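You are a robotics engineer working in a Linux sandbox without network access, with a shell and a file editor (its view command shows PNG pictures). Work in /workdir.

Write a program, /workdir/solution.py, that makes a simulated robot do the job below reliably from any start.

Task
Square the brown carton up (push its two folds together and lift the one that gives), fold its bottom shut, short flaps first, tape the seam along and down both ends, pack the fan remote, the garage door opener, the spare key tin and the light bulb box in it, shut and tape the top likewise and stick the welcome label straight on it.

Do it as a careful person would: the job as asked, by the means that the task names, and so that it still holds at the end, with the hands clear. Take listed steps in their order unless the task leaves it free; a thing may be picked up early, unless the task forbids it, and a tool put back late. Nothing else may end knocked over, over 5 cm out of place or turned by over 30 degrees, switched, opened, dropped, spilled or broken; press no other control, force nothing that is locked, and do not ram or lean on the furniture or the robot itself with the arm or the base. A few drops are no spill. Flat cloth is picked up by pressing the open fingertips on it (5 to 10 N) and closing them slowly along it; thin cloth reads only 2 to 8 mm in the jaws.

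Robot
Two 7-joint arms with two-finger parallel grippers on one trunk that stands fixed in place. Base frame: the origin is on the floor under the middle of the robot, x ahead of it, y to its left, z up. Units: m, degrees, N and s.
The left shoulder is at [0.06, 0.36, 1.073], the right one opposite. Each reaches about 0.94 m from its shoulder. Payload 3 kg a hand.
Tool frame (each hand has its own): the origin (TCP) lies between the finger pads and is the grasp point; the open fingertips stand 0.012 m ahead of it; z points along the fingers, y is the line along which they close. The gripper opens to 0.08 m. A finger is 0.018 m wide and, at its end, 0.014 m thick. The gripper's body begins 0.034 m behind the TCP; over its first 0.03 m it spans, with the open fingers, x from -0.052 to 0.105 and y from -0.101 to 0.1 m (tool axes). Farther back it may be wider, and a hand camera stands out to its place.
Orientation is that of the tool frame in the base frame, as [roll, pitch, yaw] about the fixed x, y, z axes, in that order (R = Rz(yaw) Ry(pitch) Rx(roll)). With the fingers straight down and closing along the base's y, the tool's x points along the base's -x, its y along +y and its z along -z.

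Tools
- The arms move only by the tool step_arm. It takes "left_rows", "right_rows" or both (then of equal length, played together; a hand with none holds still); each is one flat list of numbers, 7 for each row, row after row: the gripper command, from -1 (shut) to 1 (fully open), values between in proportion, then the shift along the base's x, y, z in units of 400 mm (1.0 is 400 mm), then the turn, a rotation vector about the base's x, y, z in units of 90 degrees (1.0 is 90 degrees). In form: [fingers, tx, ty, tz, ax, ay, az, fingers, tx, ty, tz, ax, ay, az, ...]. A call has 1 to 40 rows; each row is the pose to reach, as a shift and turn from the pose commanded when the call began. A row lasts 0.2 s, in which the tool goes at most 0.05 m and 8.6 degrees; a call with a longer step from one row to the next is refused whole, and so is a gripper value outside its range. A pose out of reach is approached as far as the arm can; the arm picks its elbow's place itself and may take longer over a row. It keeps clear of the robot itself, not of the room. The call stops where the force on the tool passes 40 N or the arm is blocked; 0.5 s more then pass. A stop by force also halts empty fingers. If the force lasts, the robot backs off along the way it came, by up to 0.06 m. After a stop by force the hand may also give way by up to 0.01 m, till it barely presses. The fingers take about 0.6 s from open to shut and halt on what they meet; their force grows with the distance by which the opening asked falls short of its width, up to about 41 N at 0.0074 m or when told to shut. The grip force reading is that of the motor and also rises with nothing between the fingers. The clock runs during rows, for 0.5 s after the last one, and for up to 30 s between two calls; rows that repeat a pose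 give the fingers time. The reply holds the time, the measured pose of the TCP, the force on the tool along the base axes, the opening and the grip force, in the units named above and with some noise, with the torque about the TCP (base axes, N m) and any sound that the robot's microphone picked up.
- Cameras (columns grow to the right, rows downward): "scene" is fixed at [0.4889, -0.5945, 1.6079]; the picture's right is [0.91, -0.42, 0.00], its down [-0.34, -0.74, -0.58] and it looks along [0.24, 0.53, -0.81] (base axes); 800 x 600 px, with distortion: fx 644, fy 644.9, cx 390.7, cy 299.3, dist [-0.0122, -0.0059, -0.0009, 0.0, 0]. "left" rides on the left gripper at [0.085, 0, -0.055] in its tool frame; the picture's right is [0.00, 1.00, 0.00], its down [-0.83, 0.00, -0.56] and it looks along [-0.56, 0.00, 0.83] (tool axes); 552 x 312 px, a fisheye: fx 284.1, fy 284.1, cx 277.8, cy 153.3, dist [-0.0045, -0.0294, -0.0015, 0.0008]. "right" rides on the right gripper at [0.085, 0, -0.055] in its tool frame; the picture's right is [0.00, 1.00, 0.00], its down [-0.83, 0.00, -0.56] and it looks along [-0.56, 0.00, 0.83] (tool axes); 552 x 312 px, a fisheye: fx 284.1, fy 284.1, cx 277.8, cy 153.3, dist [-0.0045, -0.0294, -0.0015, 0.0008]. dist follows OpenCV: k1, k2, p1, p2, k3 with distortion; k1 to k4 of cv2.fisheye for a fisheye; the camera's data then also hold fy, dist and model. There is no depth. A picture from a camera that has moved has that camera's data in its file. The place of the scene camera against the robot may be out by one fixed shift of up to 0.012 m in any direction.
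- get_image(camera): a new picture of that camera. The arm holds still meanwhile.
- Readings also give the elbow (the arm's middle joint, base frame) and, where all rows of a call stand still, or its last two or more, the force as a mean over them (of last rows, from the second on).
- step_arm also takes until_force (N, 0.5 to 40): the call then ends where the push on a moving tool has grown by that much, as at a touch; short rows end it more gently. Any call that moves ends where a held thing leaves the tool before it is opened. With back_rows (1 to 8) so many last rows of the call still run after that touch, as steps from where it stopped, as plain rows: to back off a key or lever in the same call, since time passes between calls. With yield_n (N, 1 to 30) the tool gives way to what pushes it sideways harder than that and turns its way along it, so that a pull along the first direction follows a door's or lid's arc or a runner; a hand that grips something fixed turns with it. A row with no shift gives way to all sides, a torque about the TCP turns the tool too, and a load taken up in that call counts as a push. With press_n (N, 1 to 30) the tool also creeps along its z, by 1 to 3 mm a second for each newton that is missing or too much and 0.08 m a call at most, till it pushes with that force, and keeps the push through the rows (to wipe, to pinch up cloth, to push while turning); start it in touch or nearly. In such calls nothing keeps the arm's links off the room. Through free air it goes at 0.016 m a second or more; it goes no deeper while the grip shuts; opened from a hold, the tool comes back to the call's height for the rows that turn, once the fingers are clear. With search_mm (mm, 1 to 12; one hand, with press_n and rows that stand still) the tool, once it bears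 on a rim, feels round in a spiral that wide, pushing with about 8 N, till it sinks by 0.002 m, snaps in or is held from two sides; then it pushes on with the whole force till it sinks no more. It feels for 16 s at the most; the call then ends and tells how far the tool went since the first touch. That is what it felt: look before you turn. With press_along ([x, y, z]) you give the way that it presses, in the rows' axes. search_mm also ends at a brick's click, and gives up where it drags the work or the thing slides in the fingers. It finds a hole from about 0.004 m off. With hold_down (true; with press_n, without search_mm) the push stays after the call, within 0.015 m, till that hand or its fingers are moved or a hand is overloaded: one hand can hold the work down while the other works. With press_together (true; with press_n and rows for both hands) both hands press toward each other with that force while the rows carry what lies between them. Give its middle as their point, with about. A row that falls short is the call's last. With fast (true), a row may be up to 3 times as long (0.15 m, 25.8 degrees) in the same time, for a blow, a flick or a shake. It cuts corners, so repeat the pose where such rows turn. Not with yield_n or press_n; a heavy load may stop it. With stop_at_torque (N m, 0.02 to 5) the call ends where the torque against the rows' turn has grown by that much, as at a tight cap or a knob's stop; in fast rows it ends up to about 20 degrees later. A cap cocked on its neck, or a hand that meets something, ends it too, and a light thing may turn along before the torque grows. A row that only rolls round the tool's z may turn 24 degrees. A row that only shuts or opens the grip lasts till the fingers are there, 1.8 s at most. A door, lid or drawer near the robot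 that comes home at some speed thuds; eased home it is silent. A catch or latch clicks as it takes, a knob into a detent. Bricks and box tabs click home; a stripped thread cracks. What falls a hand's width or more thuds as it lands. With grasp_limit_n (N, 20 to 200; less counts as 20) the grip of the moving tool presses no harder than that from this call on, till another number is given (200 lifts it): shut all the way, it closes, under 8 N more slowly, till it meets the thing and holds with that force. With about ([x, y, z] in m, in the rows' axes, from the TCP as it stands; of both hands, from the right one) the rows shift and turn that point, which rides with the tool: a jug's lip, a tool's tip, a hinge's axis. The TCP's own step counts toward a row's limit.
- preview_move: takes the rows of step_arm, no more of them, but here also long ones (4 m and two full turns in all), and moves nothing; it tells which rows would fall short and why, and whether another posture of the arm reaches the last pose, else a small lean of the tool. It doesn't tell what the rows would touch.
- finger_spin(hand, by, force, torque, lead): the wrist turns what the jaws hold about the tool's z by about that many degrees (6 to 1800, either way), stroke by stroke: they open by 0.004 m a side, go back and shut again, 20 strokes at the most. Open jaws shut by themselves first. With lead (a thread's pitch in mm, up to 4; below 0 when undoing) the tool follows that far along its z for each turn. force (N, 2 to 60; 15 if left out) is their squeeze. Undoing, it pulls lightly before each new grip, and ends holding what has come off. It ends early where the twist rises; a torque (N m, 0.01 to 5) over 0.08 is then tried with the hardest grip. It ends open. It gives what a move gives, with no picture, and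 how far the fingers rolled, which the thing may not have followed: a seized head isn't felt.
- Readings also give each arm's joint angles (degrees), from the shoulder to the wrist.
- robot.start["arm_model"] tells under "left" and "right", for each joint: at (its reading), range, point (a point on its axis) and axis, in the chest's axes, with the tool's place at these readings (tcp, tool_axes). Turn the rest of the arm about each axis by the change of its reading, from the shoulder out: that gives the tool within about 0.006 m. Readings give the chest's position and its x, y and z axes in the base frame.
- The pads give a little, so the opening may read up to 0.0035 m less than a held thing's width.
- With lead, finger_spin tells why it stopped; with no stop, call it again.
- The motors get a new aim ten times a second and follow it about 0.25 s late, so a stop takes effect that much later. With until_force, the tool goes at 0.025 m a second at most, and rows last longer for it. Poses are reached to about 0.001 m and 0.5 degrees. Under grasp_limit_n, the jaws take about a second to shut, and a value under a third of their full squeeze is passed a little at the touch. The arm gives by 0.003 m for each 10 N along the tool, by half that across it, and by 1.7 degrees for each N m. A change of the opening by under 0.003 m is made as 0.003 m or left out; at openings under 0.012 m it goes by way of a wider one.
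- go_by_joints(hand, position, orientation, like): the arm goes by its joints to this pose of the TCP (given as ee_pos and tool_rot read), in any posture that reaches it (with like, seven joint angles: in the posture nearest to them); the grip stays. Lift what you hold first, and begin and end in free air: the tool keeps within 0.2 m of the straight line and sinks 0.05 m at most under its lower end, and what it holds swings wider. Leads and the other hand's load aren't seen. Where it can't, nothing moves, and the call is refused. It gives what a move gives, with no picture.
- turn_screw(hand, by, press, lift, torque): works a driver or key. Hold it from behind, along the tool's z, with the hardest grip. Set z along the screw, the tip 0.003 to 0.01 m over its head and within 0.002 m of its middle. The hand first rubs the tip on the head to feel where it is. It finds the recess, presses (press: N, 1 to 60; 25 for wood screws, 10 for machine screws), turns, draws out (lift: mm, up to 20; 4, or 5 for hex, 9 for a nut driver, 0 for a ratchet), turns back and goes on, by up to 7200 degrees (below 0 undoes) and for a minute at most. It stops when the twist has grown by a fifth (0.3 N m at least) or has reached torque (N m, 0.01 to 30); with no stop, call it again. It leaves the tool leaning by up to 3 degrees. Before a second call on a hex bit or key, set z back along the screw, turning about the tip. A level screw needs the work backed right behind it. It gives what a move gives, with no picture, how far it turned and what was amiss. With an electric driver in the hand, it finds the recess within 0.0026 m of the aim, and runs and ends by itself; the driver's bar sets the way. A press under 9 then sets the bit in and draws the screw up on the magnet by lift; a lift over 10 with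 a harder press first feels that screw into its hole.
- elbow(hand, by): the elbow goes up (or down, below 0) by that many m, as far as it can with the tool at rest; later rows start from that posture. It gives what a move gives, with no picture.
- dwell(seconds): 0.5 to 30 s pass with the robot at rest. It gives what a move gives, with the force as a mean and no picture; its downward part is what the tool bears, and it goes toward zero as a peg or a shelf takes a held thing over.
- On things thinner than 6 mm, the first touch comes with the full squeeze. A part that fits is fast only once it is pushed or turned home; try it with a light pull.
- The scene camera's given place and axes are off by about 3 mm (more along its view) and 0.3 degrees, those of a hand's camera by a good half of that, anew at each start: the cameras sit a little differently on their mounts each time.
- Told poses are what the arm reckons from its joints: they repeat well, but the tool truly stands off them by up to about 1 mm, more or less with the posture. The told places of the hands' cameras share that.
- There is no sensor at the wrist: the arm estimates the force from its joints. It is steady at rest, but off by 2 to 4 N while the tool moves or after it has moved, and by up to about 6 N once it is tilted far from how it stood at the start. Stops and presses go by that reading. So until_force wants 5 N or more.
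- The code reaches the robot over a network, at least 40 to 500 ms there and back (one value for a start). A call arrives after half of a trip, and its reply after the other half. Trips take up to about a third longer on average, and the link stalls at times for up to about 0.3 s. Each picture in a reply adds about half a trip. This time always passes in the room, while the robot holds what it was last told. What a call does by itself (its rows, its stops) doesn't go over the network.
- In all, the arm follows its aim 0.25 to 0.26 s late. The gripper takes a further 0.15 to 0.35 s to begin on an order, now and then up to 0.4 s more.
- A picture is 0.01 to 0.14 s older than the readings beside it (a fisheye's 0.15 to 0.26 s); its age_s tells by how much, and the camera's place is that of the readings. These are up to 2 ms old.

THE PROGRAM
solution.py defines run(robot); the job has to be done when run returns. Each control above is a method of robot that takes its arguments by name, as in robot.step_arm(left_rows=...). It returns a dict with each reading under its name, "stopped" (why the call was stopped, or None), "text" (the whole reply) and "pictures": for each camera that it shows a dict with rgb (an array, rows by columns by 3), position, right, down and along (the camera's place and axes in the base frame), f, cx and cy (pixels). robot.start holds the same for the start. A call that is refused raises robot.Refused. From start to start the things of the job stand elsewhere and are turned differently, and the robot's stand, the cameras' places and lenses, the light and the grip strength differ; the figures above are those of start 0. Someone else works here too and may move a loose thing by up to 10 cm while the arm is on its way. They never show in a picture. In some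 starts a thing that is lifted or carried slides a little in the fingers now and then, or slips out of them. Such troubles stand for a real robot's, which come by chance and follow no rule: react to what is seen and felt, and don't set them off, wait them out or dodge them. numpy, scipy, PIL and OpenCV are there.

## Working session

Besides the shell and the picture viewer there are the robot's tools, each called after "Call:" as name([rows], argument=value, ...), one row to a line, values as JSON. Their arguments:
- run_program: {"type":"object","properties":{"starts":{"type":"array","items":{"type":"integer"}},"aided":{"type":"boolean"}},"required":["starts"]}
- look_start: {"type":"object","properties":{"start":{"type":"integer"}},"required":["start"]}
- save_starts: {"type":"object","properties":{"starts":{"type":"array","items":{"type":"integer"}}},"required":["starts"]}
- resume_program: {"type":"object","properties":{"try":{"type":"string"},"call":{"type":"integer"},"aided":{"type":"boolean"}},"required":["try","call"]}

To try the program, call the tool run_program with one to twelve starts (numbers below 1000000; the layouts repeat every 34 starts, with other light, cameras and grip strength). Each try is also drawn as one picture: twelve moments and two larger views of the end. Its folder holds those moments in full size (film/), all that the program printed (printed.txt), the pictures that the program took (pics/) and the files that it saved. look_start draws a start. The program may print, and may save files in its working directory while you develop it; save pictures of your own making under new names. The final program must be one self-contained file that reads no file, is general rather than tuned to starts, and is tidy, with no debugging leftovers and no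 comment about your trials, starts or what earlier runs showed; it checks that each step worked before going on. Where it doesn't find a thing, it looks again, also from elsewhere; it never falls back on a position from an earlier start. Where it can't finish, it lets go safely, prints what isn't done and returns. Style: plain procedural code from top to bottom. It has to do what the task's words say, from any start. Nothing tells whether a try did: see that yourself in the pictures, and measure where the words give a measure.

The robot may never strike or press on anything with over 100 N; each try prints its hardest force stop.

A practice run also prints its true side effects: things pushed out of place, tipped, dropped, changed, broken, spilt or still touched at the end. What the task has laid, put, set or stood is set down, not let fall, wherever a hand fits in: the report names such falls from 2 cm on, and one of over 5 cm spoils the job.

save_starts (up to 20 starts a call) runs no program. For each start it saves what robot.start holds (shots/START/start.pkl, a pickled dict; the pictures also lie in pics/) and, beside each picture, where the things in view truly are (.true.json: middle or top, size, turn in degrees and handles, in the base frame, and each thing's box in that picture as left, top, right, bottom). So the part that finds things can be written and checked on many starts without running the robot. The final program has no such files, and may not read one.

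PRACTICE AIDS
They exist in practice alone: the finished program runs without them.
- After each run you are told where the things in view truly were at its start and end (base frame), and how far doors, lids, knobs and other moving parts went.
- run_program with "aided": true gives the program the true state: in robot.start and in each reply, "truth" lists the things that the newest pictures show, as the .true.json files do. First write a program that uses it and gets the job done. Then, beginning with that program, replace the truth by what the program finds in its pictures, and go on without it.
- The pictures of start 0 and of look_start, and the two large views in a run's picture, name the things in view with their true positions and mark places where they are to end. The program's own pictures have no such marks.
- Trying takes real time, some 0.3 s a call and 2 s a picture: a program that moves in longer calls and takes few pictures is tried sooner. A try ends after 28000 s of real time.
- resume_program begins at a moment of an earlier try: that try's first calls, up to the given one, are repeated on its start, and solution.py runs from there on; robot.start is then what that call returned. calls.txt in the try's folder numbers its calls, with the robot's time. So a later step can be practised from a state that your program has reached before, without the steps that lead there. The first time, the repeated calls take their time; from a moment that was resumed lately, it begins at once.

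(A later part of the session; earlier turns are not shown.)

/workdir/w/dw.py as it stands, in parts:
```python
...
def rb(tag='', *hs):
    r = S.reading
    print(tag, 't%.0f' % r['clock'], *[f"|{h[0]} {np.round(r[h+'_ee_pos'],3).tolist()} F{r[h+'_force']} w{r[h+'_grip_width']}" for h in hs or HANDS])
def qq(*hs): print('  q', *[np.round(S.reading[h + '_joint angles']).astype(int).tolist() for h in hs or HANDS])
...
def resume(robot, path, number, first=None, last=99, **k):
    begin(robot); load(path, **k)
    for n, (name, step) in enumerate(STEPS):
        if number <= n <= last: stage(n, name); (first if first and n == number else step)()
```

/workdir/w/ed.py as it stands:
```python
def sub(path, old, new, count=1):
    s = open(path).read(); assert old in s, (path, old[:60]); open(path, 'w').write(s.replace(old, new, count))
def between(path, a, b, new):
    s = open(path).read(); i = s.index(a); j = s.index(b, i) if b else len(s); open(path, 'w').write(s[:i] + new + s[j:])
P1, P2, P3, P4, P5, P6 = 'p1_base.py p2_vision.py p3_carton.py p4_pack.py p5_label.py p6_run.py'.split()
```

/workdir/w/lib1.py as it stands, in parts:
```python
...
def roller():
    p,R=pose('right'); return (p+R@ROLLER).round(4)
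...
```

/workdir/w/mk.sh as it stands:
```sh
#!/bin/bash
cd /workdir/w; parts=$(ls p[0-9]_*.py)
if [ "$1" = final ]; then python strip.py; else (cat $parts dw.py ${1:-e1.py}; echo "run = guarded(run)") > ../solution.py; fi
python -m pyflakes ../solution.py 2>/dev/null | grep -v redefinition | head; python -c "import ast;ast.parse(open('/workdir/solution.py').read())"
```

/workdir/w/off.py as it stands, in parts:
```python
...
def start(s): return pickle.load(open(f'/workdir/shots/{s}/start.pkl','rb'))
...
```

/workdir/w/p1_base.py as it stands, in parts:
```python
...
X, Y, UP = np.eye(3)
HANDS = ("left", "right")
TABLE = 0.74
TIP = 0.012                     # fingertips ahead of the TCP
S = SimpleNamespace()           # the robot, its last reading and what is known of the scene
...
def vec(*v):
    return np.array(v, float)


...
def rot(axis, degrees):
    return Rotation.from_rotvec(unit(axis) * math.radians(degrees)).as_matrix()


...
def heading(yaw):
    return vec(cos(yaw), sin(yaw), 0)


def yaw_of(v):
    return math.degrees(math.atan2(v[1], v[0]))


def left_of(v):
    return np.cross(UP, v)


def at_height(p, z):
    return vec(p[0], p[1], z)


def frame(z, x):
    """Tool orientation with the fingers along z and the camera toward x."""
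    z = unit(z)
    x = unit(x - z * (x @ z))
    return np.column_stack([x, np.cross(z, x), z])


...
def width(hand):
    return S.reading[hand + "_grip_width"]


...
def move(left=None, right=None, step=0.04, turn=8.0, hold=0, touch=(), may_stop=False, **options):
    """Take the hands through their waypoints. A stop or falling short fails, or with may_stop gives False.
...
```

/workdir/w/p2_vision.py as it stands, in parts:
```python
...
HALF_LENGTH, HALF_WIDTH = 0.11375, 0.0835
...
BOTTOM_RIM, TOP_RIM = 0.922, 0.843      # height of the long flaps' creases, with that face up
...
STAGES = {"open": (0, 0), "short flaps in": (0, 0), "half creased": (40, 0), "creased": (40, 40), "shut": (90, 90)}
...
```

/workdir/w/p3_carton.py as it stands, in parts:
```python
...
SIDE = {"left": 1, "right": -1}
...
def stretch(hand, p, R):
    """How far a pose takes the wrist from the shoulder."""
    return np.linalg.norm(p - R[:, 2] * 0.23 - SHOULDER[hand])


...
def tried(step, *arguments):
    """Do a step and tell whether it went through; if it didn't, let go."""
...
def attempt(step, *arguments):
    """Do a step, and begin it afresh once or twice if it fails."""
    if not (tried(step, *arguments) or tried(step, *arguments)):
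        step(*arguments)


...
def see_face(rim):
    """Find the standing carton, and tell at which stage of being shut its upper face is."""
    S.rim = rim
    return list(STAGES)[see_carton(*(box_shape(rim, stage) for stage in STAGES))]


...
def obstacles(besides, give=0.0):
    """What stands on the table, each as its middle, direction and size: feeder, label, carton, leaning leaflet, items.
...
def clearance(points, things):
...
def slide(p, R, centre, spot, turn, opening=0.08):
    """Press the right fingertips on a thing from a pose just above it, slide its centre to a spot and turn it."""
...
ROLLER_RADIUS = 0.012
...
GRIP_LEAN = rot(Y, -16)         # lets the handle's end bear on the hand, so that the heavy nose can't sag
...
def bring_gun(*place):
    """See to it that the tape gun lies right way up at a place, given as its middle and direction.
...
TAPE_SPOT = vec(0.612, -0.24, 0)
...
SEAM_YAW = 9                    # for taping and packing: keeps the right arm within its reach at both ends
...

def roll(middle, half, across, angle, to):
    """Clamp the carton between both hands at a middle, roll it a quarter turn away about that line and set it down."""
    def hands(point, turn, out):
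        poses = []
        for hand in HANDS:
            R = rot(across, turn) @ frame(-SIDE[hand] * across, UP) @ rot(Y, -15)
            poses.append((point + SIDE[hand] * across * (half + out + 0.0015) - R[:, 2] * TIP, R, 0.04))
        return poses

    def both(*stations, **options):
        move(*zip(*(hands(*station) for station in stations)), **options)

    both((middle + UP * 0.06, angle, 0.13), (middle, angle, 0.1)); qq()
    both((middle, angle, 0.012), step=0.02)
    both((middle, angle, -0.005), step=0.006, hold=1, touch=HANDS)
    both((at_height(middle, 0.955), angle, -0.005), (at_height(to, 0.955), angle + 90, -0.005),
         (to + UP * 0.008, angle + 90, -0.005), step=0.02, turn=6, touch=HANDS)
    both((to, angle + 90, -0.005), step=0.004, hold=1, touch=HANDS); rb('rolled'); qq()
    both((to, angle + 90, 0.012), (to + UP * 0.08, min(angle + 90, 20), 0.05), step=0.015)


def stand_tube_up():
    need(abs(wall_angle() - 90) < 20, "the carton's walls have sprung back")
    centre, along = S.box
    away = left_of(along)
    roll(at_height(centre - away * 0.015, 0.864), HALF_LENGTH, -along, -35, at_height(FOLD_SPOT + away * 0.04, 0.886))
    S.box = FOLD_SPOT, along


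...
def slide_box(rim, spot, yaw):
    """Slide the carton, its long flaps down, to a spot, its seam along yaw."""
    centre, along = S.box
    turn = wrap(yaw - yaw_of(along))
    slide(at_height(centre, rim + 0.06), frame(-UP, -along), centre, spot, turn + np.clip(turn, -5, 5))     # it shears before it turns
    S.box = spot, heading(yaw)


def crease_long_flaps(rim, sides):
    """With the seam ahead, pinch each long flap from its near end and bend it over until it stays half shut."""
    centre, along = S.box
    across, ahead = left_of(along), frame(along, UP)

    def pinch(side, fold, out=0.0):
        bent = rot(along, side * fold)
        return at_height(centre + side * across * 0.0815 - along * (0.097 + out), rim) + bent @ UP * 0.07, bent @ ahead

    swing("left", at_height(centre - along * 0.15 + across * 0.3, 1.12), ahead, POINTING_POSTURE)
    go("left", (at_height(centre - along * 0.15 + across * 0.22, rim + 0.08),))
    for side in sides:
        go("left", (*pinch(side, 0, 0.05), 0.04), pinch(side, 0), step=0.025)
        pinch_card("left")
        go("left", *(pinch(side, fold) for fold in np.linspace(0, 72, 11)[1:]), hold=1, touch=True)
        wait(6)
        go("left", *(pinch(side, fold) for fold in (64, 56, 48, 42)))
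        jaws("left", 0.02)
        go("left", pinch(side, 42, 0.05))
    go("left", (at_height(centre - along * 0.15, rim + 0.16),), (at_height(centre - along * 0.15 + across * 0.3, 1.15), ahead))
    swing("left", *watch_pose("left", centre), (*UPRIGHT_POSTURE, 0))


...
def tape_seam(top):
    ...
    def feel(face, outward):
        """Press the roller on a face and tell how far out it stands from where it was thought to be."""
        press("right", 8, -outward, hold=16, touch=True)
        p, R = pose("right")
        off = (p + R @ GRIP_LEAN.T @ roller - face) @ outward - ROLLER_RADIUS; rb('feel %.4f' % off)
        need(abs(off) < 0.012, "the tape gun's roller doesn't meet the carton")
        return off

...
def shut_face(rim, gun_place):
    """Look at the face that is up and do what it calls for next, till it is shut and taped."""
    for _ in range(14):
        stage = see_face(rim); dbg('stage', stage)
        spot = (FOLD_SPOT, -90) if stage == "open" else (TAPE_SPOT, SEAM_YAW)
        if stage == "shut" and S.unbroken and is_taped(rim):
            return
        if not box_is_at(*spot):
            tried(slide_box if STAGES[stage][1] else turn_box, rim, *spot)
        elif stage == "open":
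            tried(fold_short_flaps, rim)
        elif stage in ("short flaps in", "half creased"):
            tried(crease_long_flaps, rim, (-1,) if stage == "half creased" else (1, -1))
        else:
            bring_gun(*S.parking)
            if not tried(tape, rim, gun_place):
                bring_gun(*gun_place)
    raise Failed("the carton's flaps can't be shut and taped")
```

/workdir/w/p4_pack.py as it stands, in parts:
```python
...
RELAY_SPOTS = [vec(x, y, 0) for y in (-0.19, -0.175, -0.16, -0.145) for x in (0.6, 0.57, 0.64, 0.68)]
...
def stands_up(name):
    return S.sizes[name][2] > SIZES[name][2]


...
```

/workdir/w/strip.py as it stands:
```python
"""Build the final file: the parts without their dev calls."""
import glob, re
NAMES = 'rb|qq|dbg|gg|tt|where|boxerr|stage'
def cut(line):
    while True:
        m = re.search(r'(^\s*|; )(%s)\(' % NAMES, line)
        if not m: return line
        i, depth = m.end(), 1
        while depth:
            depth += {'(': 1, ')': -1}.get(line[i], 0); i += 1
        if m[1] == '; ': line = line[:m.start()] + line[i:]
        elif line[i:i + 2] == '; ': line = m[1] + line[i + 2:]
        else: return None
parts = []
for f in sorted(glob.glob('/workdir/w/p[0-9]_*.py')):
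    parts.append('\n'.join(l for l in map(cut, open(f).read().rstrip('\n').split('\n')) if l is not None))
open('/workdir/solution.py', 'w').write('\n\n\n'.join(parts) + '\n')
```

```bash
cd /workdir/w; cat p4_pack.py; cd ../runs; grep -v '^\s*$' 111_start165/printed.txt | sed -n '/===== 5/,$p' | grep -vE 'pic |^  q' | cut -c1-190 | head -50
```

```text
# ---------------------------------------------------------------- packing

RELAY_SPOTS = [vec(x, y, 0) for y in (-0.19, -0.175, -0.16, -0.145) for x in (0.6, 0.57, 0.64, 0.68)]
CARTON_FLOOR = 0.745
HAND_OFFSET = 0.016             # of the TCP from the carton's middle, when the hand is inside it

# In the order of packing: place across the carton, height above its floor, side of the hand's camera.
# They make a narrow pile in the middle, which leaves room for the short flaps to be bent in.
PILE = {TIN: (-0.041, 0.0, 1), OPENER: (0.046, 0.0, -1), REMOTE: (-0.016, 0.024, 1), BULB: (-0.016, 0.044, 1)}


def stands_up(name):
    return S.sizes[name][2] > SIZES[name][2]


def item_points(name, centre, along):
    half = S.sizes[name] / 2
    return at_height(centre, TABLE + half[2]) + block(-half, half, 0.012) @ np.array([along, left_of(along), UP])


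def hand_for(p, R):
    """The hand that reaches a pose, the left by choice, or None."""
    return next((hand for hand in (HANDS if p[1] < 0.03 else HANDS[:1]) if can_reach(hand, p, R)), None)


def best_grip(name, centre, along):
    """The grip across an item's width that has most room around it: that room, and the pose."""
    size, things = S.sizes[name], obstacles(name)
    hand, options = hand_points(size[1] + 0.022), [(-1.0, -1.0, None, None)]
    for tilt, slide, camera in itertools.product((0, 15, -15, 30), (0, -0.15, 0.15, -0.27, 0.27), (along, -along)):
        R = frame(lean(camera, tilt), camera)
        p = at_height(centre + along * slide * size[0], TABLE + max(0.017, size[2] - 0.005))
        awkward = abs(tilt) * 1e-4 + abs(slide) * 0.01
        if hand_for(p, R) and options[-1][0] < 0.012 - awkward:
            room = clearance(p + hand @ R.T, things)
            options.append(max(options[-1], (min(room, 0.012) - awkward, room, p, R), key=lambda option: option[0]))
    _, room, p, R = options[-1]
    return min(room, clearance(item_points(name, centre, along), things[:2]) + 0.002), p, R


def best_slide(name):
    """Where to press on a hemmed-in item with shut fingertips, and by how much to slide it to get a grip on it."""
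    (centre, along), size, things = S.places[name], S.sizes[name], obstacles(name)
    hand, body = hand_points(0), item_points(name, centre, along)
    presses = []
    for yaw, tilt, slide in itertools.product(range(0, 360, 15), (0, -20, 20, 35, 48), (0, -0.2, 0.2)):
        R = frame(lean(heading(yaw), tilt), heading(yaw))
        p = at_height(centre + along * slide * size[0], TABLE + size[2] + 0.009 * sin(abs(tilt))) - R[:, 2] * TIP
        if hand_for(p, R):
            presses.append((min(clearance(p + hand @ R.T, things), 0.015) - abs(tilt) * 1e-4 - abs(slide) * 0.01, p, R))
    presses = sorted(presses, key=lambda option: -option[0])[:6]
    options, tight, shares = [], min(0.008, clearance(body, things) - 0.001), np.linspace(0, 1, 6)[1:]
    for distance, yaw in itertools.product((0.03, 0.055, 0.085, 0.12), range(0, 360, 20)):
        by = heading(yaw) * distance
        x, y, _ = centre + by
        if x > min(centre[0], 0.55) and y < S.left_side and clearance(np.vstack([body + by * k for k in shares]), things) > tight:
            room = best_grip(name, centre + by, along)[0]
            if room == -1:
                room = -0.1 * x
            for score, p, R in presses:
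                if hand_for(p + by, R):
                    free = min(score, clearance(np.vstack([p + by * k + hand @ R.T for k in shares[::2]]), things))
                    options.append((3 * free + min(room, 0.016) - distance * 0.03, free, room, p, R, by))
    need(options, f"the {name} is hemmed in")
    return max(options, key=lambda option: option[0])[1:]


def slide_item(name):
    _, _, p, R, by = best_slide(name)
    hand = min(hand_for(p, R), hand_for(p + by, R), key=lambda hand: hand != hand_for(p, R))
    make_way_for(hand)
    reach(hand, p + UP * 0.008, R, height=0.93, opening=0)
    press(hand, 8, -UP, hold=12)
    press(hand, 8, -UP, (S.aim[hand][0] + by,), hold=1, step=0.006)
    shift(hand, UP * 0.12)
    S.places[name] = S.places[name][0] + by, S.places[name][1]


def grip_item(hand, name, p, R):
    """Take an item across its width and lift it a little."""
    make_way_for(hand)
    reach(hand, p + UP * 0.05, R, height=0.93, opening=S.sizes[name][1] + 0.022)
    ease(hand, (p,))
    grip(hand, name, S.sizes[name][1], GENTLE_GRIP)


def relay(name):
    """Bring an item to a free spot beside the carton, where the right hand can take it as it needs to.

    If it stands on its side or end, it is set down leaning past its balance, and so lies down.
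    """
    (centre, along), size = S.places[name], S.sizes[name]
    room, p, R = best_grip(name, centre, along)
    if room < 0.007 and (centre - S.box[0])[1] < 0.2 and S.box[0][1] > PACK_SPOT[1] - 0.05:
        see_carton(box_shape(TOP_RIM, "open"))
        turn_box(TOP_RIM, PACK_SPOT - Y * 0.11, SEAM_YAW)
        return see_carton(box_shape(TOP_RIM, "open"))
    if room < 0.007:
        return slide_item(name)
    hand = hand_for(p, R)
    grip_item(hand, name, p, R)
    hand_at = hand_points(size[1] + 0.022) @ DOWN.T + UP * (TABLE + 0.017)
    taken_up = np.vstack([hand_at - X * 0.03, hand_at + X * 0.03, item_points(name, 0 * X, X)])
    spot = max(RELAY_SPOTS, key=lambda spot: min(0.012, clearance(spot + taken_up, obstacles(name))))
    turns = [rot(UP, yaw - yaw_of(along)) for yaw in (0, 180)]
    turn = min(turns, key=lambda Q: -(Q @ R)[0, 2] + 0.01 * (Q @ R)[0, 0])
    foot, tilt = at_height(spot + Y * size[1] / 2, TABLE), rot(X, -33 * stands_up(name))
    over_feeder = clearance(np.linspace(centre, spot, 20) + UP * TABLE, obstacles(name)[:2]) < 0.12
    high = p[2] + (0.1 if over_feeder else 0.06)
    p, R = foot + tilt @ (spot + turn @ (p - centre) - foot), tilt @ turn @ R
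    S.places[name] = spot, X
    go(hand, *way_to(hand, p + UP * 0.03, R, high))
    set_down(hand, p, size[1] + 0.022)
    shift(hand, tilt @ UP * 0.1)


def packing_grip(name):
    """The right hand's pose on an item for taking it into the carton, or None where that can't be had."""
    (centre, along), size, (place, _, side) = S.places[name], S.sizes[name], PILE[name]
    camera = along * np.sign(-along[0])
    p = at_height(centre - camera * (HAND_OFFSET + place * side), TABLE + min(size[2] + 0.002, 0.03))
    R = frame(lean(camera, 10), camera)
    at_hand = p[1] < -0.13 and 0.52 < p[0] < 0.75 and -camera[0] > cos(30) and not stands_up(name)
    if at_hand and clearance(p + hand_points(size[1] + 0.022) @ R.T, obstacles(name)) > 0:
        return p, R


def put_in_carton(name):
    (_, level, side), (middle, seam), (p, R) = PILE[name], S.box, packing_grip(name)
    grip_item("right", name, p, R)
    camera = left_of(seam) * side
    R = frame(lean(camera, 10), camera)
    p = at_height(middle - camera * HAND_OFFSET, max(0.781, CARTON_FLOOR + level + p[2] - TABLE + 0.001))
    go("right", *way_to("right", at_height(p + camera * 0.021, 0.985), R, 0.985))
    ease("right", (at_height(p + camera * 0.018, 0.935),), (at_height(p, 0.92),), (p + UP * 0.012,)); rb('low', 'right')
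    set_down("right", p, S.sizes[name][1] + 0.016)
    go("right", (p + UP * 0.02,), (at_height(p, 0.93),), (at_height(p, 1.0),), step=0.015)


def fetch_and_put(name):
    for _ in range(7):
        see(name)
        if packing_grip(name):
            return put_in_carton(name)
        relay(name)
    raise Failed(f"the {name} can't be brought to hand")


def seen_inside(name):
    """See to it that the open carton stands at its spot, and tell how much of its floor shows an item's colour."""
    for _ in range(4):
        see_carton(box_shape(TOP_RIM, "open"))
        if box_is_at(PACK_SPOT, SEAM_YAW):
            middle, seam = S.box
            view = look_from("right", at_height(middle - X * 0.03, 1.12), at_height(middle, 0.76), -X, 1.05)
            floor = grid(np.arange(-0.1, 0.1, 0.003), np.arange(-0.075, 0.075, 0.003), [0.77])
            return share([view], "grey" if name == REMOTE else COLOURS[name], placed(*middle[:2], yaw_of(seam), floor)[0])
        tried(turn_box, TOP_RIM, PACK_SPOT, SEAM_YAW)
    raise Failed("the carton won't slide into place")


def pack(name):
    """Bring an item to hand and lay it in the carton."""
    before = seen_inside(name)
    for _ in range(8):
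        tried(fetch_and_put, name)
        after = seen_inside(name); dbg('INSIDE %.3f %.3f' % (before, after)); tt(name)
        if after > before + 0.025:
            del S.places[name]
            return
    raise Failed(f"the {name} isn't in the carton")
===== 5 packing the garage door opener t550 call 236
   carton [0.8]
BOX [ 0.6004 -0.3978] yaw 7.3 skew -1.2 err [-1.6  1.5] 0.3 true skew -0.8  btf=-1.2 bw=90.8 ftf=-1.5 rtf=1.2
   locate garage door opener sure 0.97 [0.6656 0.076 ] -44.5 err [1.6 1. ] -0.5 z0.750 tilt 0
grip t571 |l [0.666, 0.076, 0.757] F[0.2, 0.0, -1.5] w0.0446
set t578 |l [0.57, -0.191, 0.761] F[-0.3, 0.3, 0.2] w0.0668
   locate garage door opener sure 0.95 [ 0.5717 -0.191 ] -179.7 err [1.7 0. ] 0.3 z0.750 tilt 0
grip t594 |r [0.542, -0.191, 0.762] F[0.0, -0.4, 1.5] w0.0445
   HEARD t597 heard: thud
   STOP stopped in row 4 (right hand): the held thing left the tool; the commanded pose is now the measured one
Letting go, as the garage door opener has slipped out of the fingers.
FAILED Failed('the garage door opener has slipped out of the fingers') ['fetch_and_put:1579', 'put_in_carton:1569', 'go:172', 'move:1742', 'move:163']
 t597 |l [0.42, 0.3, 1.12] F[-1.3, -0.8, 0.5] w0.0797 |r [0.542, -0.192, 0.919] F[0.5, 0.3, 1.3] w0.0175
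   carton [0.81]
BOX [ 0.5999 -0.3982] yaw 7.3 skew -1.0 err [-2.1  1. ] 0.3 true skew -0.8  btf=-1.2 bw=90.8 ftf=-1.5 rtf=1.2
INSIDE 0.001 0.000
   garage door opener {'centre': [0.299, -0.139, 0.01], 'size': [0.07, 0.045, 0.02], 'yaw': 158.0, 'tilt': 180, 'foot_top_z': [0.0, 0.02]}
   locate garage door opener sure 0.12 [ 0.5778 -0.2981] 3.1 err [ 278.8 -159.1] 25.1 z0.010 tilt 180
   fallen garage door opener [0.12 0.13] [ 0.3658 -0.1447] -69 [0.07  0.02  0.045] err [66.8 -5.7] -47.3 z0.010 tilt 180
   locate garage door opener sure 0.00 [ 0.5331 -0.0835] -84.0 err [234.1  55.5] -62.0 z0.010 tilt 180
   fallen garage door opener [0.42 0.36] [ 0.3684 -0.2626] -90 [0.07  0.045 0.02 ] err [  69.4 -123.6] -68.4 z0.010 tilt 180
   locate garage door opener sure 0.00 [ 0.5481 -0.2905] -174.0 err [ 249.1 -151.5] 28.0 z0.010 tilt 180
   fallen garage door opener [0. 0.] [ 0.5701 -0.3115] -18 [0.07  0.045 0.02 ] err [ 271.1 -172.5] 4.0 z0.010 tilt 180
   locate garage door opener sure 0.00 [0.821 0.224] -102.0 err [522. 363.] -80.0 z0.010 tilt 180
   fallen garage door opener [0. 0.] [0.8539 0.2212] -132 [0.07  0.045 0.02 ] err [554.9 360.2] 70.0 z0.010 tilt 180
   locate garage door opener sure 0.00 [ 0.534 -0.159] -102.0 err [235. -20.] -80.0 z0.010 tilt 180
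   fallen garage door opener [0. 0.] [ 0.812 -0.504] 180 [0.07  0.045 0.02 ] err [ 513. -365.] 22.0 z0.010 tilt 180
   locate garage door opener sure 0.32 [0.8741 0.2765] -175.2 err [575.1 415.5] 26.8 z0.010 tilt 180
   fallen garage door opener [0.33 0.81] [0.9208 0.1331] -13 [0.07  0.02  0.045] err [621.8 272.1] 8.8 z0.010 tilt 180
   locate garage door opener sure 0.00 [0.843 0.126] -18.0 err [544. 265.] 4.0 z0.010 tilt 180
   fallen garage door opener [0.75 0.62] [0.8727 0.1646] -14 [0.07  0.045 0.02 ] err [573.7 303.6] 8.0 z0.010 tilt 180
   locate garage door opener sure 0.00 [0.531 0.031] -96.0 err [232. 170.] -74.0 z0.010 tilt 180
   fallen garage door opener [0.22 0.3 ] [ 0.3388 -0.1311] -60 [0.07  0.02  0.045] err [39.8  7.9] -38.3 z0.010 tilt 180
   locate garage door opener sure 0.00 [ 0.888 -0.858] -54.0 err [ 589. -719.] -32.0 z0.010 tilt 180
   fallen garage door opener [0. 0.] [ 0.856 -0.868] -30 [0.07  0.045 0.02 ] err [ 557. -729.] -8.0 z0.010 tilt 180
   locate garage door opener sure 0.19 [0.8461 0.2666] -153.5 err [547.1 405.6] 48.5 z0.010 tilt 180
   fallen garage door opener [0.43 0.44] [0.9256 0.153 ] -22 [0.07  0.02  0.045] err [626.6 292. ] -0.1 z0.010 tilt 180
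   locate garage door opener sure 0.00 [ 0.921 -0.393] -162.0 err [ 622. -254.] 40.0 z0.010 tilt 180
   fallen garage door opener [0.32 0.35] [ 0.3744 -0.3947] -90 [0.07  0.02  0.045] err [  75.4 -255.7] -68.0 z0.010 tilt 180
   locate garage door opener sure 0.21 [0.8613 0.2206] -100.9 err [562.3 359.6] -78.9 z0.010 tilt 180
   fallen garage door opener [0.72 0.42] [0.8714 0.1637] -14 [0.07  0.045 0.02 ] err [572.4 302.7] 7.8 z0.010 tilt 180
   locate garage door opener sure 0.00 [0.801 0.132] -72.0 err [502. 271.] -50.0 z0.010 tilt 180
   fallen garage door opener [0.   0.66] [0.418  0.1421] -81 [0.07  0.02  0.045] err [119.  281.1] -58.6 z0.010 tilt 180
   locate garage door opener sure 0.00 [0.517  0.2201] -48.0 err [218.  359.1] -26.0 z0.010 tilt 180
   fallen garage door opener [0.43 0.19] [0.2774 0.1469] -90 [0.07  0.045 0.02 ] err [-21.6 285.9] -68.2 z0.010 tilt 180
   locate garage door opener sure 0.00 [0.496  0.1721] -78.0 err [197.  311.1] -56.0 z0.010 tilt 180
   fallen garage door opener [0.12 0.4 ] [0.4323 0.1827] -155 [0.07  0.02  0.045] err [133.3 321.7] 46.8 z0.010 tilt 180
   locate garage door opener sure 0.14 [0.5147 0.266 ] -90.2 err [215.7 405. ] -68.2 z0.010 tilt 180
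   fallen garage door opener [0.37 0.17] [0.3088 0.2408] -90 [0.07  0.045 0.02 ] err [  9.8 379.8] -67.6 z0.010 tilt 180
   locate garage door opener sure 0.00 [0.821 0.227] -108.0 err [522. 366.] -86.0 z0.010 tilt 180
```

```bash
cd /workdir/w; cat p5_label.py; cat ed.py; grep -n "slide_box" p*.py; tail -5 ../runs/111_start168/calls.txt; grep -n "" ../runs/111_start168/calls.txt | sed -n '520,575p' | cut -c1-110
```

```text
# ---------------------------------------------------------------- label

LABEL_PLACE = 0.04              # of its middle from the seam


def holds_label():
    jaws("left", 0, grasp_limit_n=FULL_GRIP); rb('label?', 'left')
    return width("left") > 0.00015


def take_label():
    """Pinch the end of the label that juts out of the feeder and peel it off."""
    centre, away = see(LABEL, 0.23)
    edge = at_height(centre - away * LABEL_LENGTH / 2, LABEL_HEIGHT)
    R = frame(lean(away, 55), left_of(away))

    def at(inward, up):
        return edge + away * inward + UP * up, R

    reach("left", *at(-0.06, 0.08), height=1.0, opening=0.03); qq()
    go("left", at(-0.03, 0.01), at(0.008, 0), at(0.0134, 0.017), step=0.008); rb('in', 'left'); qq()
    need(holds_label(), "the label isn't in the fingers")
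    go("left", at(0.009, 0.029), at(0, 0.048), at(-0.03, 0.078), at(-0.05, 0.13), step=0.006)


def stick_label(top):
    """Lay the label on the left flap, far end first, and rub it down."""
    centre, along = S.box
    across = left_of(along)
    end = at_height(centre + across * LABEL_PLACE + along * LABEL_LENGTH / 2, top)

    def laying(slopes, up=0.0):
        """The label with its far end on the carton, its thirds rising at these slopes."""
        p = end + UP * up + sum(n * (UP * sin(a) - along * cos(a)) for n, a in zip((0.038, 0.038, 0.03), slopes))
        return p, frame(lean(along, 90 - slopes[2]), across)

    def lay():
        p, R = laying((55, 47, 32), 0.04)
        go("left", (at_height(S.aim["left"][0], p[2] + 0.02),), (p + UP * 0.02, R), (p, R)); qq()
        go("left", laying((55, 47, 32), -0.002), step=0.006, hold=1)
        go("left", laying((30, 35, 40)), laying((10, 25, 50)), laying((0, 0, 60), 0.003), step=0.006)
        press("left", 8, -UP); rb('laid')
        go("left", (S.aim["left"][0] + along * 0.005 + UP * 0.005, None, 0.012), hold=3)
        shift("left", -S.aim["left"][1][:, 2] * 0.1, step=0.006)
        return not holds_label()

    hold_box_down("right", top, 0.06)
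    need(lay() or lay() or lay(), "the label clings to the finger")
    R = frame(lean(along, 20), across)
    for inward in (0.019, 0.057, 0.095):
        p = end - along * inward - R[:, 2] * TIP
        go("left", (p + UP * 0.04, R), step=0.02)
        ease("left", (p + UP * 0.007,))
        press("left", 10, -UP); rb('rub', 'left')
        shift("left", UP * 0.04)
    shift("right", UP * 0.08)


def label_carton():
    for _ in range(6):
        see_face(TOP_RIM)
        centre, along = S.box
        place = locate(look_down("left", at_height(centre, TOP_RIM), 0.27), LABEL, centre, 0.1, TOP_RIM + 0.003 - LABEL_HEIGHT)
        if place:
            dbg('LABEL', (place[0] - centre) @ along, (place[0] - centre) @ left_of(along), yaw_of(place[1]) - yaw_of(along)); tt(LABEL)
            return need(abs(place[1] @ along) > cos(8), "the label isn't straight")
        if not box_is_at(TAPE_SPOT, SEAM_YAW):
            tried(slide_box, TOP_RIM, TAPE_SPOT, SEAM_YAW)
        elif tried(take_label):
            tried(stick_label, TOP_RIM + 0.002)
    raise Failed("the label isn't on the carton")
def sub(path, old, new, count=1):
    s = open(path).read(); assert old in s, (path, old[:60]); open(path, 'w').write(s.replace(old, new, count))
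def between(path, a, b, new):
    s = open(path).read(); i = s.index(a); j = s.index(b, i) if b else len(s); open(path, 'w').write(s[:i] + new + s[j:])
P1, P2, P3, P4, P5, P6 = 'p1_base.py p2_vision.py p3_carton.py p4_pack.py p5_label.py p6_run.py'.split()
p3_carton.py:420:            tried(see_face, S.rim) and tried(slide_box, S.rim, TAPE_SPOT, SEAM_YAW)
p3_carton.py:431:            tried(slide_box, S.rim, max(spots, key=lambda spot: np.linalg.norm(spot - here)), 0)
p3_carton.py:639:def slide_box(rim, spot, yaw):
p3_carton.py:807:            tried(slide_box if STAGES[stage][1] else turn_box, rim, *spot)
p5_label.py:68:            tried(slide_box, TOP_RIM, TAPE_SPOT, SEAM_YAW)
645 1643.7 s step_arm
646 1644.6 s step_arm
647 1647.5 s step_arm
648 1648.5 s step_arm
649 1649.7 s step_arm
520:520 1319.3 s step_arm
521:521 1319.6 s get_image
522:522 1324.3 s step_arm
523:523 1326.5 s go_by_joints
524:524 1326.7 s get_image
525:525 1327.1 s get_image
526:526 1332.2 s step_arm
527:527 1336.5 s step_arm
528:528 1337.7 s go_by_joints
529:529 1338.0 s get_image
530:530 1338.5 s get_image
531:531 1343.6 s step_arm
532:532 1346.9 s step_arm
533:533 1350.0 s step_arm
534:534 1355.4 s step_arm
535:535 1362.7 s step_arm
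536:536 1364.7 s step_arm
537:537 1368.8 s step_arm
538:538 1369.1 s get_image
539:539 1373.4 s step_arm
540:540 1376.7 s step_arm
541:541 1379.2 s step_arm
542:542 1380.5 s step_arm
543:543 1380.8 s get_image
544:544 1384.8 s step_arm
545:545 1385.0 s get_image
546:546 1387.5 s step_arm
547:547 1388.8 s step_arm
548:548 1390.2 s step_arm
549:549 1393.1 s step_arm
550:550 1393.4 s get_image
551:551 1397.3 s step_arm
552:552 1398.5 s go_by_joints
553:553 1398.7 s get_image
554:554 1399.2 s get_image
555:555 1403.1 s step_arm
556:556 1406.2 s step_arm
557:557 1409.3 s step_arm
558:558 1414.7 s step_arm
559:559 1417.0 s step_arm
560:560 1419.0 s step_arm
561:561 1422.7 s step_arm
562:562 1422.9 s get_image
563:563 1423.4 s get_image
564:564 1427.3 s step_arm
565:565 1430.4 s step_arm
566:566 1433.6 s step_arm
567:567 1438.9 s step_arm
568:568 1441.3 s step_arm
569:569 1443.3 s step_arm
570:570 1447.0 s step_arm
571:571 1448.2 s go_by_joints
572:572 1448.5 s get_image
573:573 1448.9 s get_image
574:574 1452.8 s step_arm
575:575 1456.0 s step_arm
```

```bash
cd /workdir/w; cat > x.py <<'EOF'
from ed import *
between(P3, 'def roll(middle', 'def stand_tube_up', '''def carry(half, *stations):
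    """Clamp the carton between both hands, take it through some stations and set it down at the last.

    A station is the point between the hands, the line from the right to the left one, and their roll about it.
    """
    def at(hand, point, across, turn, out):
        R = rot(across, turn) @ frame(-SIDE[hand] * across, UP) @ rot(Y, -15)
        return point + SIDE[hand] * across * (half + out + 0.0015) - R[:, 2] * TIP, R, 0.04

    def both(*stops, **options):
        move(*([at(hand, *stop) for stop in stops] for hand in HANDS), **options)

    first, *between, last = stations
    both((first[0] + UP * 0.06, first[1], min(first[2], -35), 0.13), (*first, 0.1)); qq()
    both((*first, 0.012), step=0.02)
    both((*first, -0.005), step=0.006, hold=1, touch=HANDS)
    both(*((*station, -0.005) for station in between), (last[0] + UP * 0.008, *last[1:], -0.005), step=0.02, turn=6, touch=HANDS)
    both((*last, -0.005), step=0.004, hold=1, touch=HANDS); rb('rolled'); qq()
    both((*last, 0.012), (last[0] + UP * 0.08, last[1], min(last[2], 20), 0.05), step=0.015)


def roll(middle, half, across, angle, to):
    """Lift the carton at a middle, roll it a quarter turn away about the line across and set it down."""
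    carry(half, (middle, across, angle), (at_height(middle, 0.955), across, angle),
          (at_height(to, 0.955), across, angle + 90), (to, across, angle + 90))


''')
between(P3, 'def slide_box(', 'def crease_long_flaps', '''def slide_box(rim, spot):
    """Slide the carton, its long flaps down, to a spot with the right fingertips."""
    centre, along = S.box
    slide(at_height(centre, rim + 0.06), frame(-UP, -along), centre, spot, 0)
    S.box = spot, along


def place_box(rim, spot, yaw):
    """Set the carton, its long flaps down, at a spot with both hands, its seam along yaw."""
    bring_gun(*S.parking)
    see_face(rim)
    ends = S.box, (spot, heading(yaw))
    carry(HALF_WIDTH, *((at_height(centre, rim - 0.018), left_of(along), 0) for centre, along in ends))
    S.box = ends[1]


''')
sub(P3, "tried(slide_box, S.rim, TAPE_SPOT, SEAM_YAW)", "tried(slide_box, S.rim, TAPE_SPOT)")
sub(P3, "key=lambda spot: np.linalg.norm(spot - here)), 0)", "key=lambda spot: np.linalg.norm(spot - here)))")
sub(P3, "tried(slide_box if STAGES", "tried(place_box if STAGES")
sub(P5, "tried(slide_box, TOP_RIM", "tried(place_box, TOP_RIM")
sub(P3, """                bring_gun(*gun_place)
""", """                bring_gun(*(gun_place if S.unbroken else S.parking))
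""")
sub(P3, '''        """Press the roller on a face and tell how far out it stands from where it was thought to be."""
''', '''        """Press the roller on a face and tell how far out it stands from where it was thought to be.

        A weak grip lets the gun twist meanwhile, which shows in how far it pries the jaws apart.
        """
''')
sub(P3, """        off = (p + R @ GRIP_LEAN.T @ roller - face) @ outward - ROLLER_RADIUS; rb""", """        twist = max(0.0, width("right") - 0.0221) / 0.018 * (R[:, 1] @ outward)
        off = (p + R @ GRIP_LEAN.T @ (roller - Y * roller[0] * twist) - face) @ outward - ROLLER_RADIUS; rb""")
sub(P4, "RELAY_SPOTS = [vec(x, y, 0) for y in (-0.19, -0.175, -0.16, -0.145) for x in (0.6, 0.57, 0.64, 0.68)]",
 "RELAY_SPOTS = [vec(x, y, 0) for x in (0.64, 0.62, 0.6, 0.57) for y in (-0.19, -0.175, -0.16, -0.145)]     # by choice far from the edge")
EOF
PYTHONPATH=. python x.py; grep -n "RELAY_SPOTS" p4_pack.py; grep -hE '^set .*\|l' ../runs/111*/printed.txt | awk '{print $4,$5}' | sort | uniq -c | sort -k1nr | head -30; grep -nE '=====|shut t' ../runs/111_start167/printed.txt | head; grep -n "" ../runs/111_start167/calls.txt | sed -n '108,130p'
```

```text
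3:RELAY_SPOTS = [vec(x, y, 0) for x in (0.64, 0.62, 0.6, 0.57) for y in (-0.19, -0.175, -0.16, -0.145)]     # by choice far from the edge
104:    spot = max(RELAY_SPOTS, key=lambda spot: min(0.012, clearance(spot + taken_up, obstacles(name))))
      8 [0.6, -0.19,
      6 [0.57, -0.19,
      2 [0.6, -0.174,
      2 [0.6, -0.189,
      1 [0.558, -0.189,
      1 [0.558, -0.19,
      1 [0.569, -0.19,
      1 [0.57, -0.189,
      1 [0.57, -0.191,
      1 [0.571, -0.175,
      1 [0.571, -0.19,
      1 [0.577, -0.189,
      1 [0.581, -0.19,
      1 [0.582, -0.19,
      1 [0.588, -0.192,
      1 [0.599, -0.175,
      1 [0.6, -0.175,
      1 [0.601, -0.19,
1:===== 0 finding the things t0 call 0
56:===== 1 putting the tape gun aside t52 call 23
67:===== 2 squaring the carton up t79 call 37
81:===== 3 shutting and taping the bottom t167 call 71
116:shut t338 |l [0.555, -0.247, 0.938] F[0.6, 2.5, 20.3] w0.0281
141:shut t423 |l [0.551, -0.243, 0.938] F[-1.0, 2.5, 20.2] w0.0277
167:shut t512 |l [0.55, -0.237, 0.938] F[-0.6, 2.4, 19.2] w0.0274
192:shut t598 |l [0.55, -0.235, 0.938] F[1.8, 2.3, 19.9] w0.0277
223:shut t707 |l [0.55, -0.237, 0.938] F[-0.8, 1.8, 20.8] w0.0281
264:shut t863 |l [0.548, -0.236, 0.938] F[-0.9, 1.1, 19.7] w0.0281
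108:108 261.8 s get_image
109:109 262.2 s get_image
110:110 266.6 s go_by_joints
111:111 268.1 s step_arm
112:112 270.4 s step_arm
113:113 271.7 s step_arm
114:114 274.6 s step_arm
115:115 281.4 s dwell
116:116 282.9 s step_arm
117:117 284.0 s step_arm
118:118 285.1 s step_arm
119:119 287.4 s step_arm
120:120 288.9 s step_arm
121:121 291.8 s step_arm
122:122 298.5 s dwell
123:123 300.1 s step_arm
124:124 301.4 s step_arm
125:125 302.5 s step_arm
126:126 305.4 s step_arm
127:127 308.8 s go_by_joints
128:128 310.9 s step_arm
129:129 311.1 s get_image
130:130 311.5 s get_image
```

```bash
cd /workdir/w; cat > x.py <<'EOF'
from ed import *
between(P4, "    spot = max(RELAY_SPOTS", "    S.places[name] = spot, X", '''    turns = [rot(UP, yaw - yaw_of(along)) for yaw in (0, 180)]
    turn, tilt = min(turns, key=lambda Q: -(Q @ R)[0, 2] + 0.01 * (Q @ R)[0, 0]), rot(X, -33 * stands_up(name))

    def setting(spot):
        foot = at_height(spot + Y * size[1] / 2, TABLE)
        return foot + tilt @ (spot + turn @ (p - centre) - foot), tilt @ turn @ R

    spot = max(RELAY_SPOTS, key=lambda spot: min(0.012, clearance(spot + taken_up, obstacles(name)))
               - max(0.0, stretch(hand, *setting(spot)) - 0.78))
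    over_feeder = clearance(np.linspace(centre, spot, 20) + UP * TABLE, obstacles(name)[:2]) < 0.12
    high = p[2] + (0.1 if over_feeder else 0.06)
    p, R = setting(spot)
''')
EOF
PYTHONPATH=. python x.py; cat > e1.py <<'EOF'
def run(robot):
    t = robot.start['clock']
    if t < 400: resume(robot, '111_start167/state3.pkl', 3, first=lambda: (shut_face(BOTTOM_RIM, S.parking), attempt(tip_on_end), attempt(tip_upright)), last=5, box=(TAPE_SPOT, heading(9)), rim=BOTTOM_RIM)
    else: resume(robot, '111_start168/state8.pkl', 8, first=lambda: shut_face(TOP_RIM, S.gun_home), box=(TAPE_SPOT, heading(18)))
EOF
./mk.sh
```

```text
(no output)
```

Call:
resume_program(try="111_start167", call=128, aided=true)

```text
start 167: the program ran to its end; ended at 667 s after 145 calls; force stops 0; side effects: none; picture: runs/112_start167/film.png
truly, at the start (base frame, m): brown carton middle [0.629, -0.203, 0.742], turned -80.0 degrees; fan remote middle [0.57, 0.083, 0.75], turned 3.0 degrees; brown carton inside top [0.585, -0.211, 0.823], turned -80.0 degrees; garage door opener middle [0.567, 0.166, 0.75], turned -149.0 degrees; spare key tin middle [0.692, 0.064, 0.752], turned 21.0 degrees; light bulb box middle [0.694, 0.187, 0.759], turned -44.0 degrees; welcome label middle [0.829, 0.129, 0.815], turned -115.0 degrees; brown carton back bottom flap middle [0.567, -0.377, 0.751], turned to 0.0 degrees (shut 90.0, open 0.0); brown carton right bottom flap middle [0.577, -0.405, 0.745], turned to -0.0 degrees (shut 90.0, open 0.0); brown carton back wall middle [0.657, -0.36, 0.751], turned to 178.0 degrees (shut 90.0, open 0.0); brown carton right wall middle [0.663, -0.39, 0.745], turned to 2.0 degrees (shut 90.0, open 0.0); brown carton front bottom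 flap middle [0.539, -0.219, 0.742], turned to 0.0 degrees (shut 90.0, open 0.0); brown carton left bottom flap middle [0.537, -0.189, 0.748], turned to 0.0 degrees (shut 90.0, open 0.0); brown carton left wall middle [0.623, -0.173, 0.748], turned to 2.0 degrees (shut 90.0, open 0.0); brown carton back top flap middle [0.747, -0.344, 0.751], turned to 0.0 degrees (shut 90.0, open 0.0); brown carton right top flap middle [0.749, -0.374, 0.745], turned to -0.0 degrees (shut 90.0, open 0.0)
truly, at the end (base frame, m): brown carton middle [0.608, -0.476, 0.792], turned -174.0 degrees; fan remote middle [0.57, 0.083, 0.75], turned 3.0 degrees; brown carton inside top [0.598, -0.395, 0.748], turned -174.0 degrees; garage door opener middle [0.593, -0.35, 0.754], turned -83.0 degrees; spare key tin middle [0.601, -0.435, 0.756], turned -83.0 degrees; light bulb box middle [0.694, 0.187, 0.759], turned -44.0 degrees; welcome label middle [0.829, 0.129, 0.815], turned -115.0 degrees; brown carton back top flap middle [0.59, -0.313, 0.884], turned to -1.4 degrees (shut 90.0, open 0.0); brown carton front top flap middle [0.608, -0.477, 0.884], turned to -1.5 degrees (shut 90.0, open 0.0); brown carton left top flap middle [0.71, -0.382, 0.88], turned to 0.0 degrees (shut 90.0, open 0.0); brown carton right top flap middle [0.488, -0.408, 0.88], turned to 1.2 degrees (shut 90.0, open 0.0); brown carton back wall middle [0.59, -0.314, 0.792], turned to 89.8 degrees (shut 90.0, open 0.0); brown carton left wall middle [0.71, -0.382, 0.792], turned to 90.2 degrees (shut 90.0, open 0.0); brown carton right wall middle [0.487, -0.407, 0.792], turned to 90.2 degrees (shut 90.0, open 0.0); brown carton left bottom flap middle [0.669, -0.387, 0.746], turned to 89.9 degrees (shut 90.0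, open 0.0); brown carton back bottom flap middle [0.594, -0.354, 0.742], turned to 90.2 degrees (shut 90.0, open 0.0)
truly, parts that move: brown carton back bottom flap turns from 90 (shut) to 0 (open) degrees: 0 at the start, -0.3 to 90.4 on the way, 90.2 at the end; brown carton right bottom flap turns from 90 (shut) to 0 (open) degrees: -0 at the start, -0 to 150.5 on the way, 90 at the end; brown carton back wall turns from 90 (shut) to 0 (open) degrees: 178 at the start, 45 to 178 on the way, 89.8 at the end; brown carton right wall turns from 90 (shut) to 0 (open) degrees: 2 at the start, 2 to 135 on the way, 90.2 at the end; brown carton front bottom flap turns from 90 (shut) to 0 (open) degrees: 0 at the start, -0.1 to 90.4 on the way, 90.2 at the end; brown carton left bottom flap turns from 90 (shut) to 0 (open) degrees: 0 at the start, 0 to 151 on the way, 89.9 at the end; brown carton left wall turns from 90 (shut) to 0 (open) degrees: 2 at the start, 2 to 135 on the way, 90.2 at the end; brown carton back top flap turns from 90 (shut) to 0 (open) degrees: 0 at the start, -2.9 to 3.6 on the way, -1.4 at the end
   carton [0.92]
BOX [ 0.5967 -0.3928] yaw 6.6 skew 0.2 err [-3.   2.1] 0.6 true skew 0.2  btf=-1.4 bw=89.8 ftf=-1.5 rtf=1.2
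  pic 30 right
INSIDE 0.001 0.074
   garage door opener {'centre': [0.593, -0.35, 0.754], 'size': [0.07, 0.045, 0.02], 'yaw': -83.0, 'tilt': 0, 'foot_top_z': [0.743, 0.764]}
```

Call:
resume_program(try="111_start168", call=561, aided=true)

```text
start 168: the program ran to its end; ended at 2053 s after 242 calls; force stops 2, the hardest at 40 N; side effects: none; picture: runs/113_start168/film.png
truly, at the start (base frame, m): brown carton middle [0.599, -0.133, 0.742], turned -57.0 degrees; fan remote middle [0.756, 0.22, 0.75], turned -18.0 degrees; brown carton inside top [0.562, -0.157, 0.823], turned -57.0 degrees; garage door opener middle [0.562, 0.21, 0.75], turned -134.0 degrees; spare key tin middle [0.746, 0.092, 0.752], turned 90.0 degrees; light bulb box middle [0.6, 0.119, 0.759], turned -10.0 degrees; welcome label middle [0.834, 0.09, 0.815], turned -87.0 degrees; brown carton left bottom flap middle [0.509, -0.155, 0.748], turned to 0.0 degrees (shut 90.0, open 0.0); brown carton front bottom flap middle [0.522, -0.183, 0.742], turned to 0.0 degrees (shut 90.0, open 0.0); brown carton left wall middle [0.583, -0.108, 0.748], turned to 2.0 degrees (shut 90.0, open 0.0); brown carton back bottom flap middle [0.609, -0.317, 0.751], turned to 0.0 degrees (shut 90.0, open 0.0); brown carton back wall middle [0.686, -0.268, 0.751], turned to 178.0 degrees (shut 90.0, open 0.0); brown carton left top flap middle [0.657, -0.061, 0.748], turned to 0.0 degrees (shut 90.0, open 0.0); brown carton right bottom flap middle [0.628, -0.341, 0.745], turned to -0.0 degrees (shut 90.0, open 0.0); brown carton front top flap middle [0.676, -0.084, 0.742], turned to 0.0 degrees (shut 90.0, open 0.0); brown carton right wall middle [0.702, -0.294, 0.745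], turned to 2.0 degrees (shut 90.0, open 0.0)
truly, at the end (base frame, m): brown carton middle [0.601, -0.158, 0.792], turned 9.0 degrees; welcome label middle [0.609, -0.199, 0.845], turned -81.0 degrees; red tape gun middle [0.669, -0.491, 0.769], turned 17.0 degrees; brown carton back top flap middle [0.622, -0.28, 0.843], turned to 90.2 degrees (shut 90.0, open 0.0); brown carton back wall middle [0.629, -0.32, 0.792], turned to 90.6 degrees (shut 90.0, open 0.0); brown carton left top flap middle [0.545, -0.25, 0.839], turned to 90.4 degrees (shut 90.0, open 0.0); brown carton right top flap middle [0.685, -0.228, 0.839], turned to 90.3 degrees (shut 90.0, open 0.0); brown carton front top flap middle [0.608, -0.199, 0.843], turned to 90.2 degrees (shut 90.0, open 0.0); brown carton left wall middle [0.504, -0.257, 0.792], turned to 89.4 degrees (shut 90.0, open 0.0); brown carton right wall middle [0.725, -0.221, 0.792], turned to 89.4 degrees (shut 90.0, open 0.0); globe bulb middle [0.58, 0.488, 0.772], turned -90.0 degrees; finial nut middle [0.58, 0.532, 0.774], turned -90.0 degrees
truly, parts that move: brown carton left bottom flap turns from 90 (shut) to 0 (open) degrees: 0 at the start, 0 to 150.8 on the way, 89.8 at the end; brown carton front bottom flap turns from 90 (shut) to 0 (open) degrees: 0 at the start, -0.4 to 90.3 on the way, 90 at the end; brown carton left wall turns from 90 (shut) to 0 (open) degrees: 2 at the start, 2 to 135 on the way, 89.4 at the end; brown carton back bottom flap turns from 90 (shut) to 0 (open) degrees: 0 at the start, 0 to 90.4 on the way, 90 at the end; brown carton back wall turns from 90 (shut) to 0 (open) degrees: 178 at the start, 45 to 178 on the way, 90.6 at the end; brown carton left top flap turns from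 90 (shut) to 0 (open) degrees: 0 at the start, 0 to 150.9 on the way, 90.4 at the end; brown carton right bottom flap turns from 90 (shut) to 0 (open) degrees: -0 at the start, -0 to 150.7 on the way, 89.8 at the end; brown carton front top flap turns from 90 (shut) to 0 (open) degrees: 0 at the start, -2.9 to 90.3 on the way, 90.2 at the end
88442697313
   welcome label {'centre': [0.609, -0.199, 0.845], 'size': [0.076, 0.114, 0.0], 'yaw': -81.0, 'tilt': 0, 'foot_top_z': [0.844, 0.845]}
===== 10 putting the tape gun back t2045 call 239
  pic 59 right
   locate tape gun sure 0.82 [ 0.6683 -0.4931] 17.4 err [-0.7 -2.1] 0.4 z0.769 tilt 0
```

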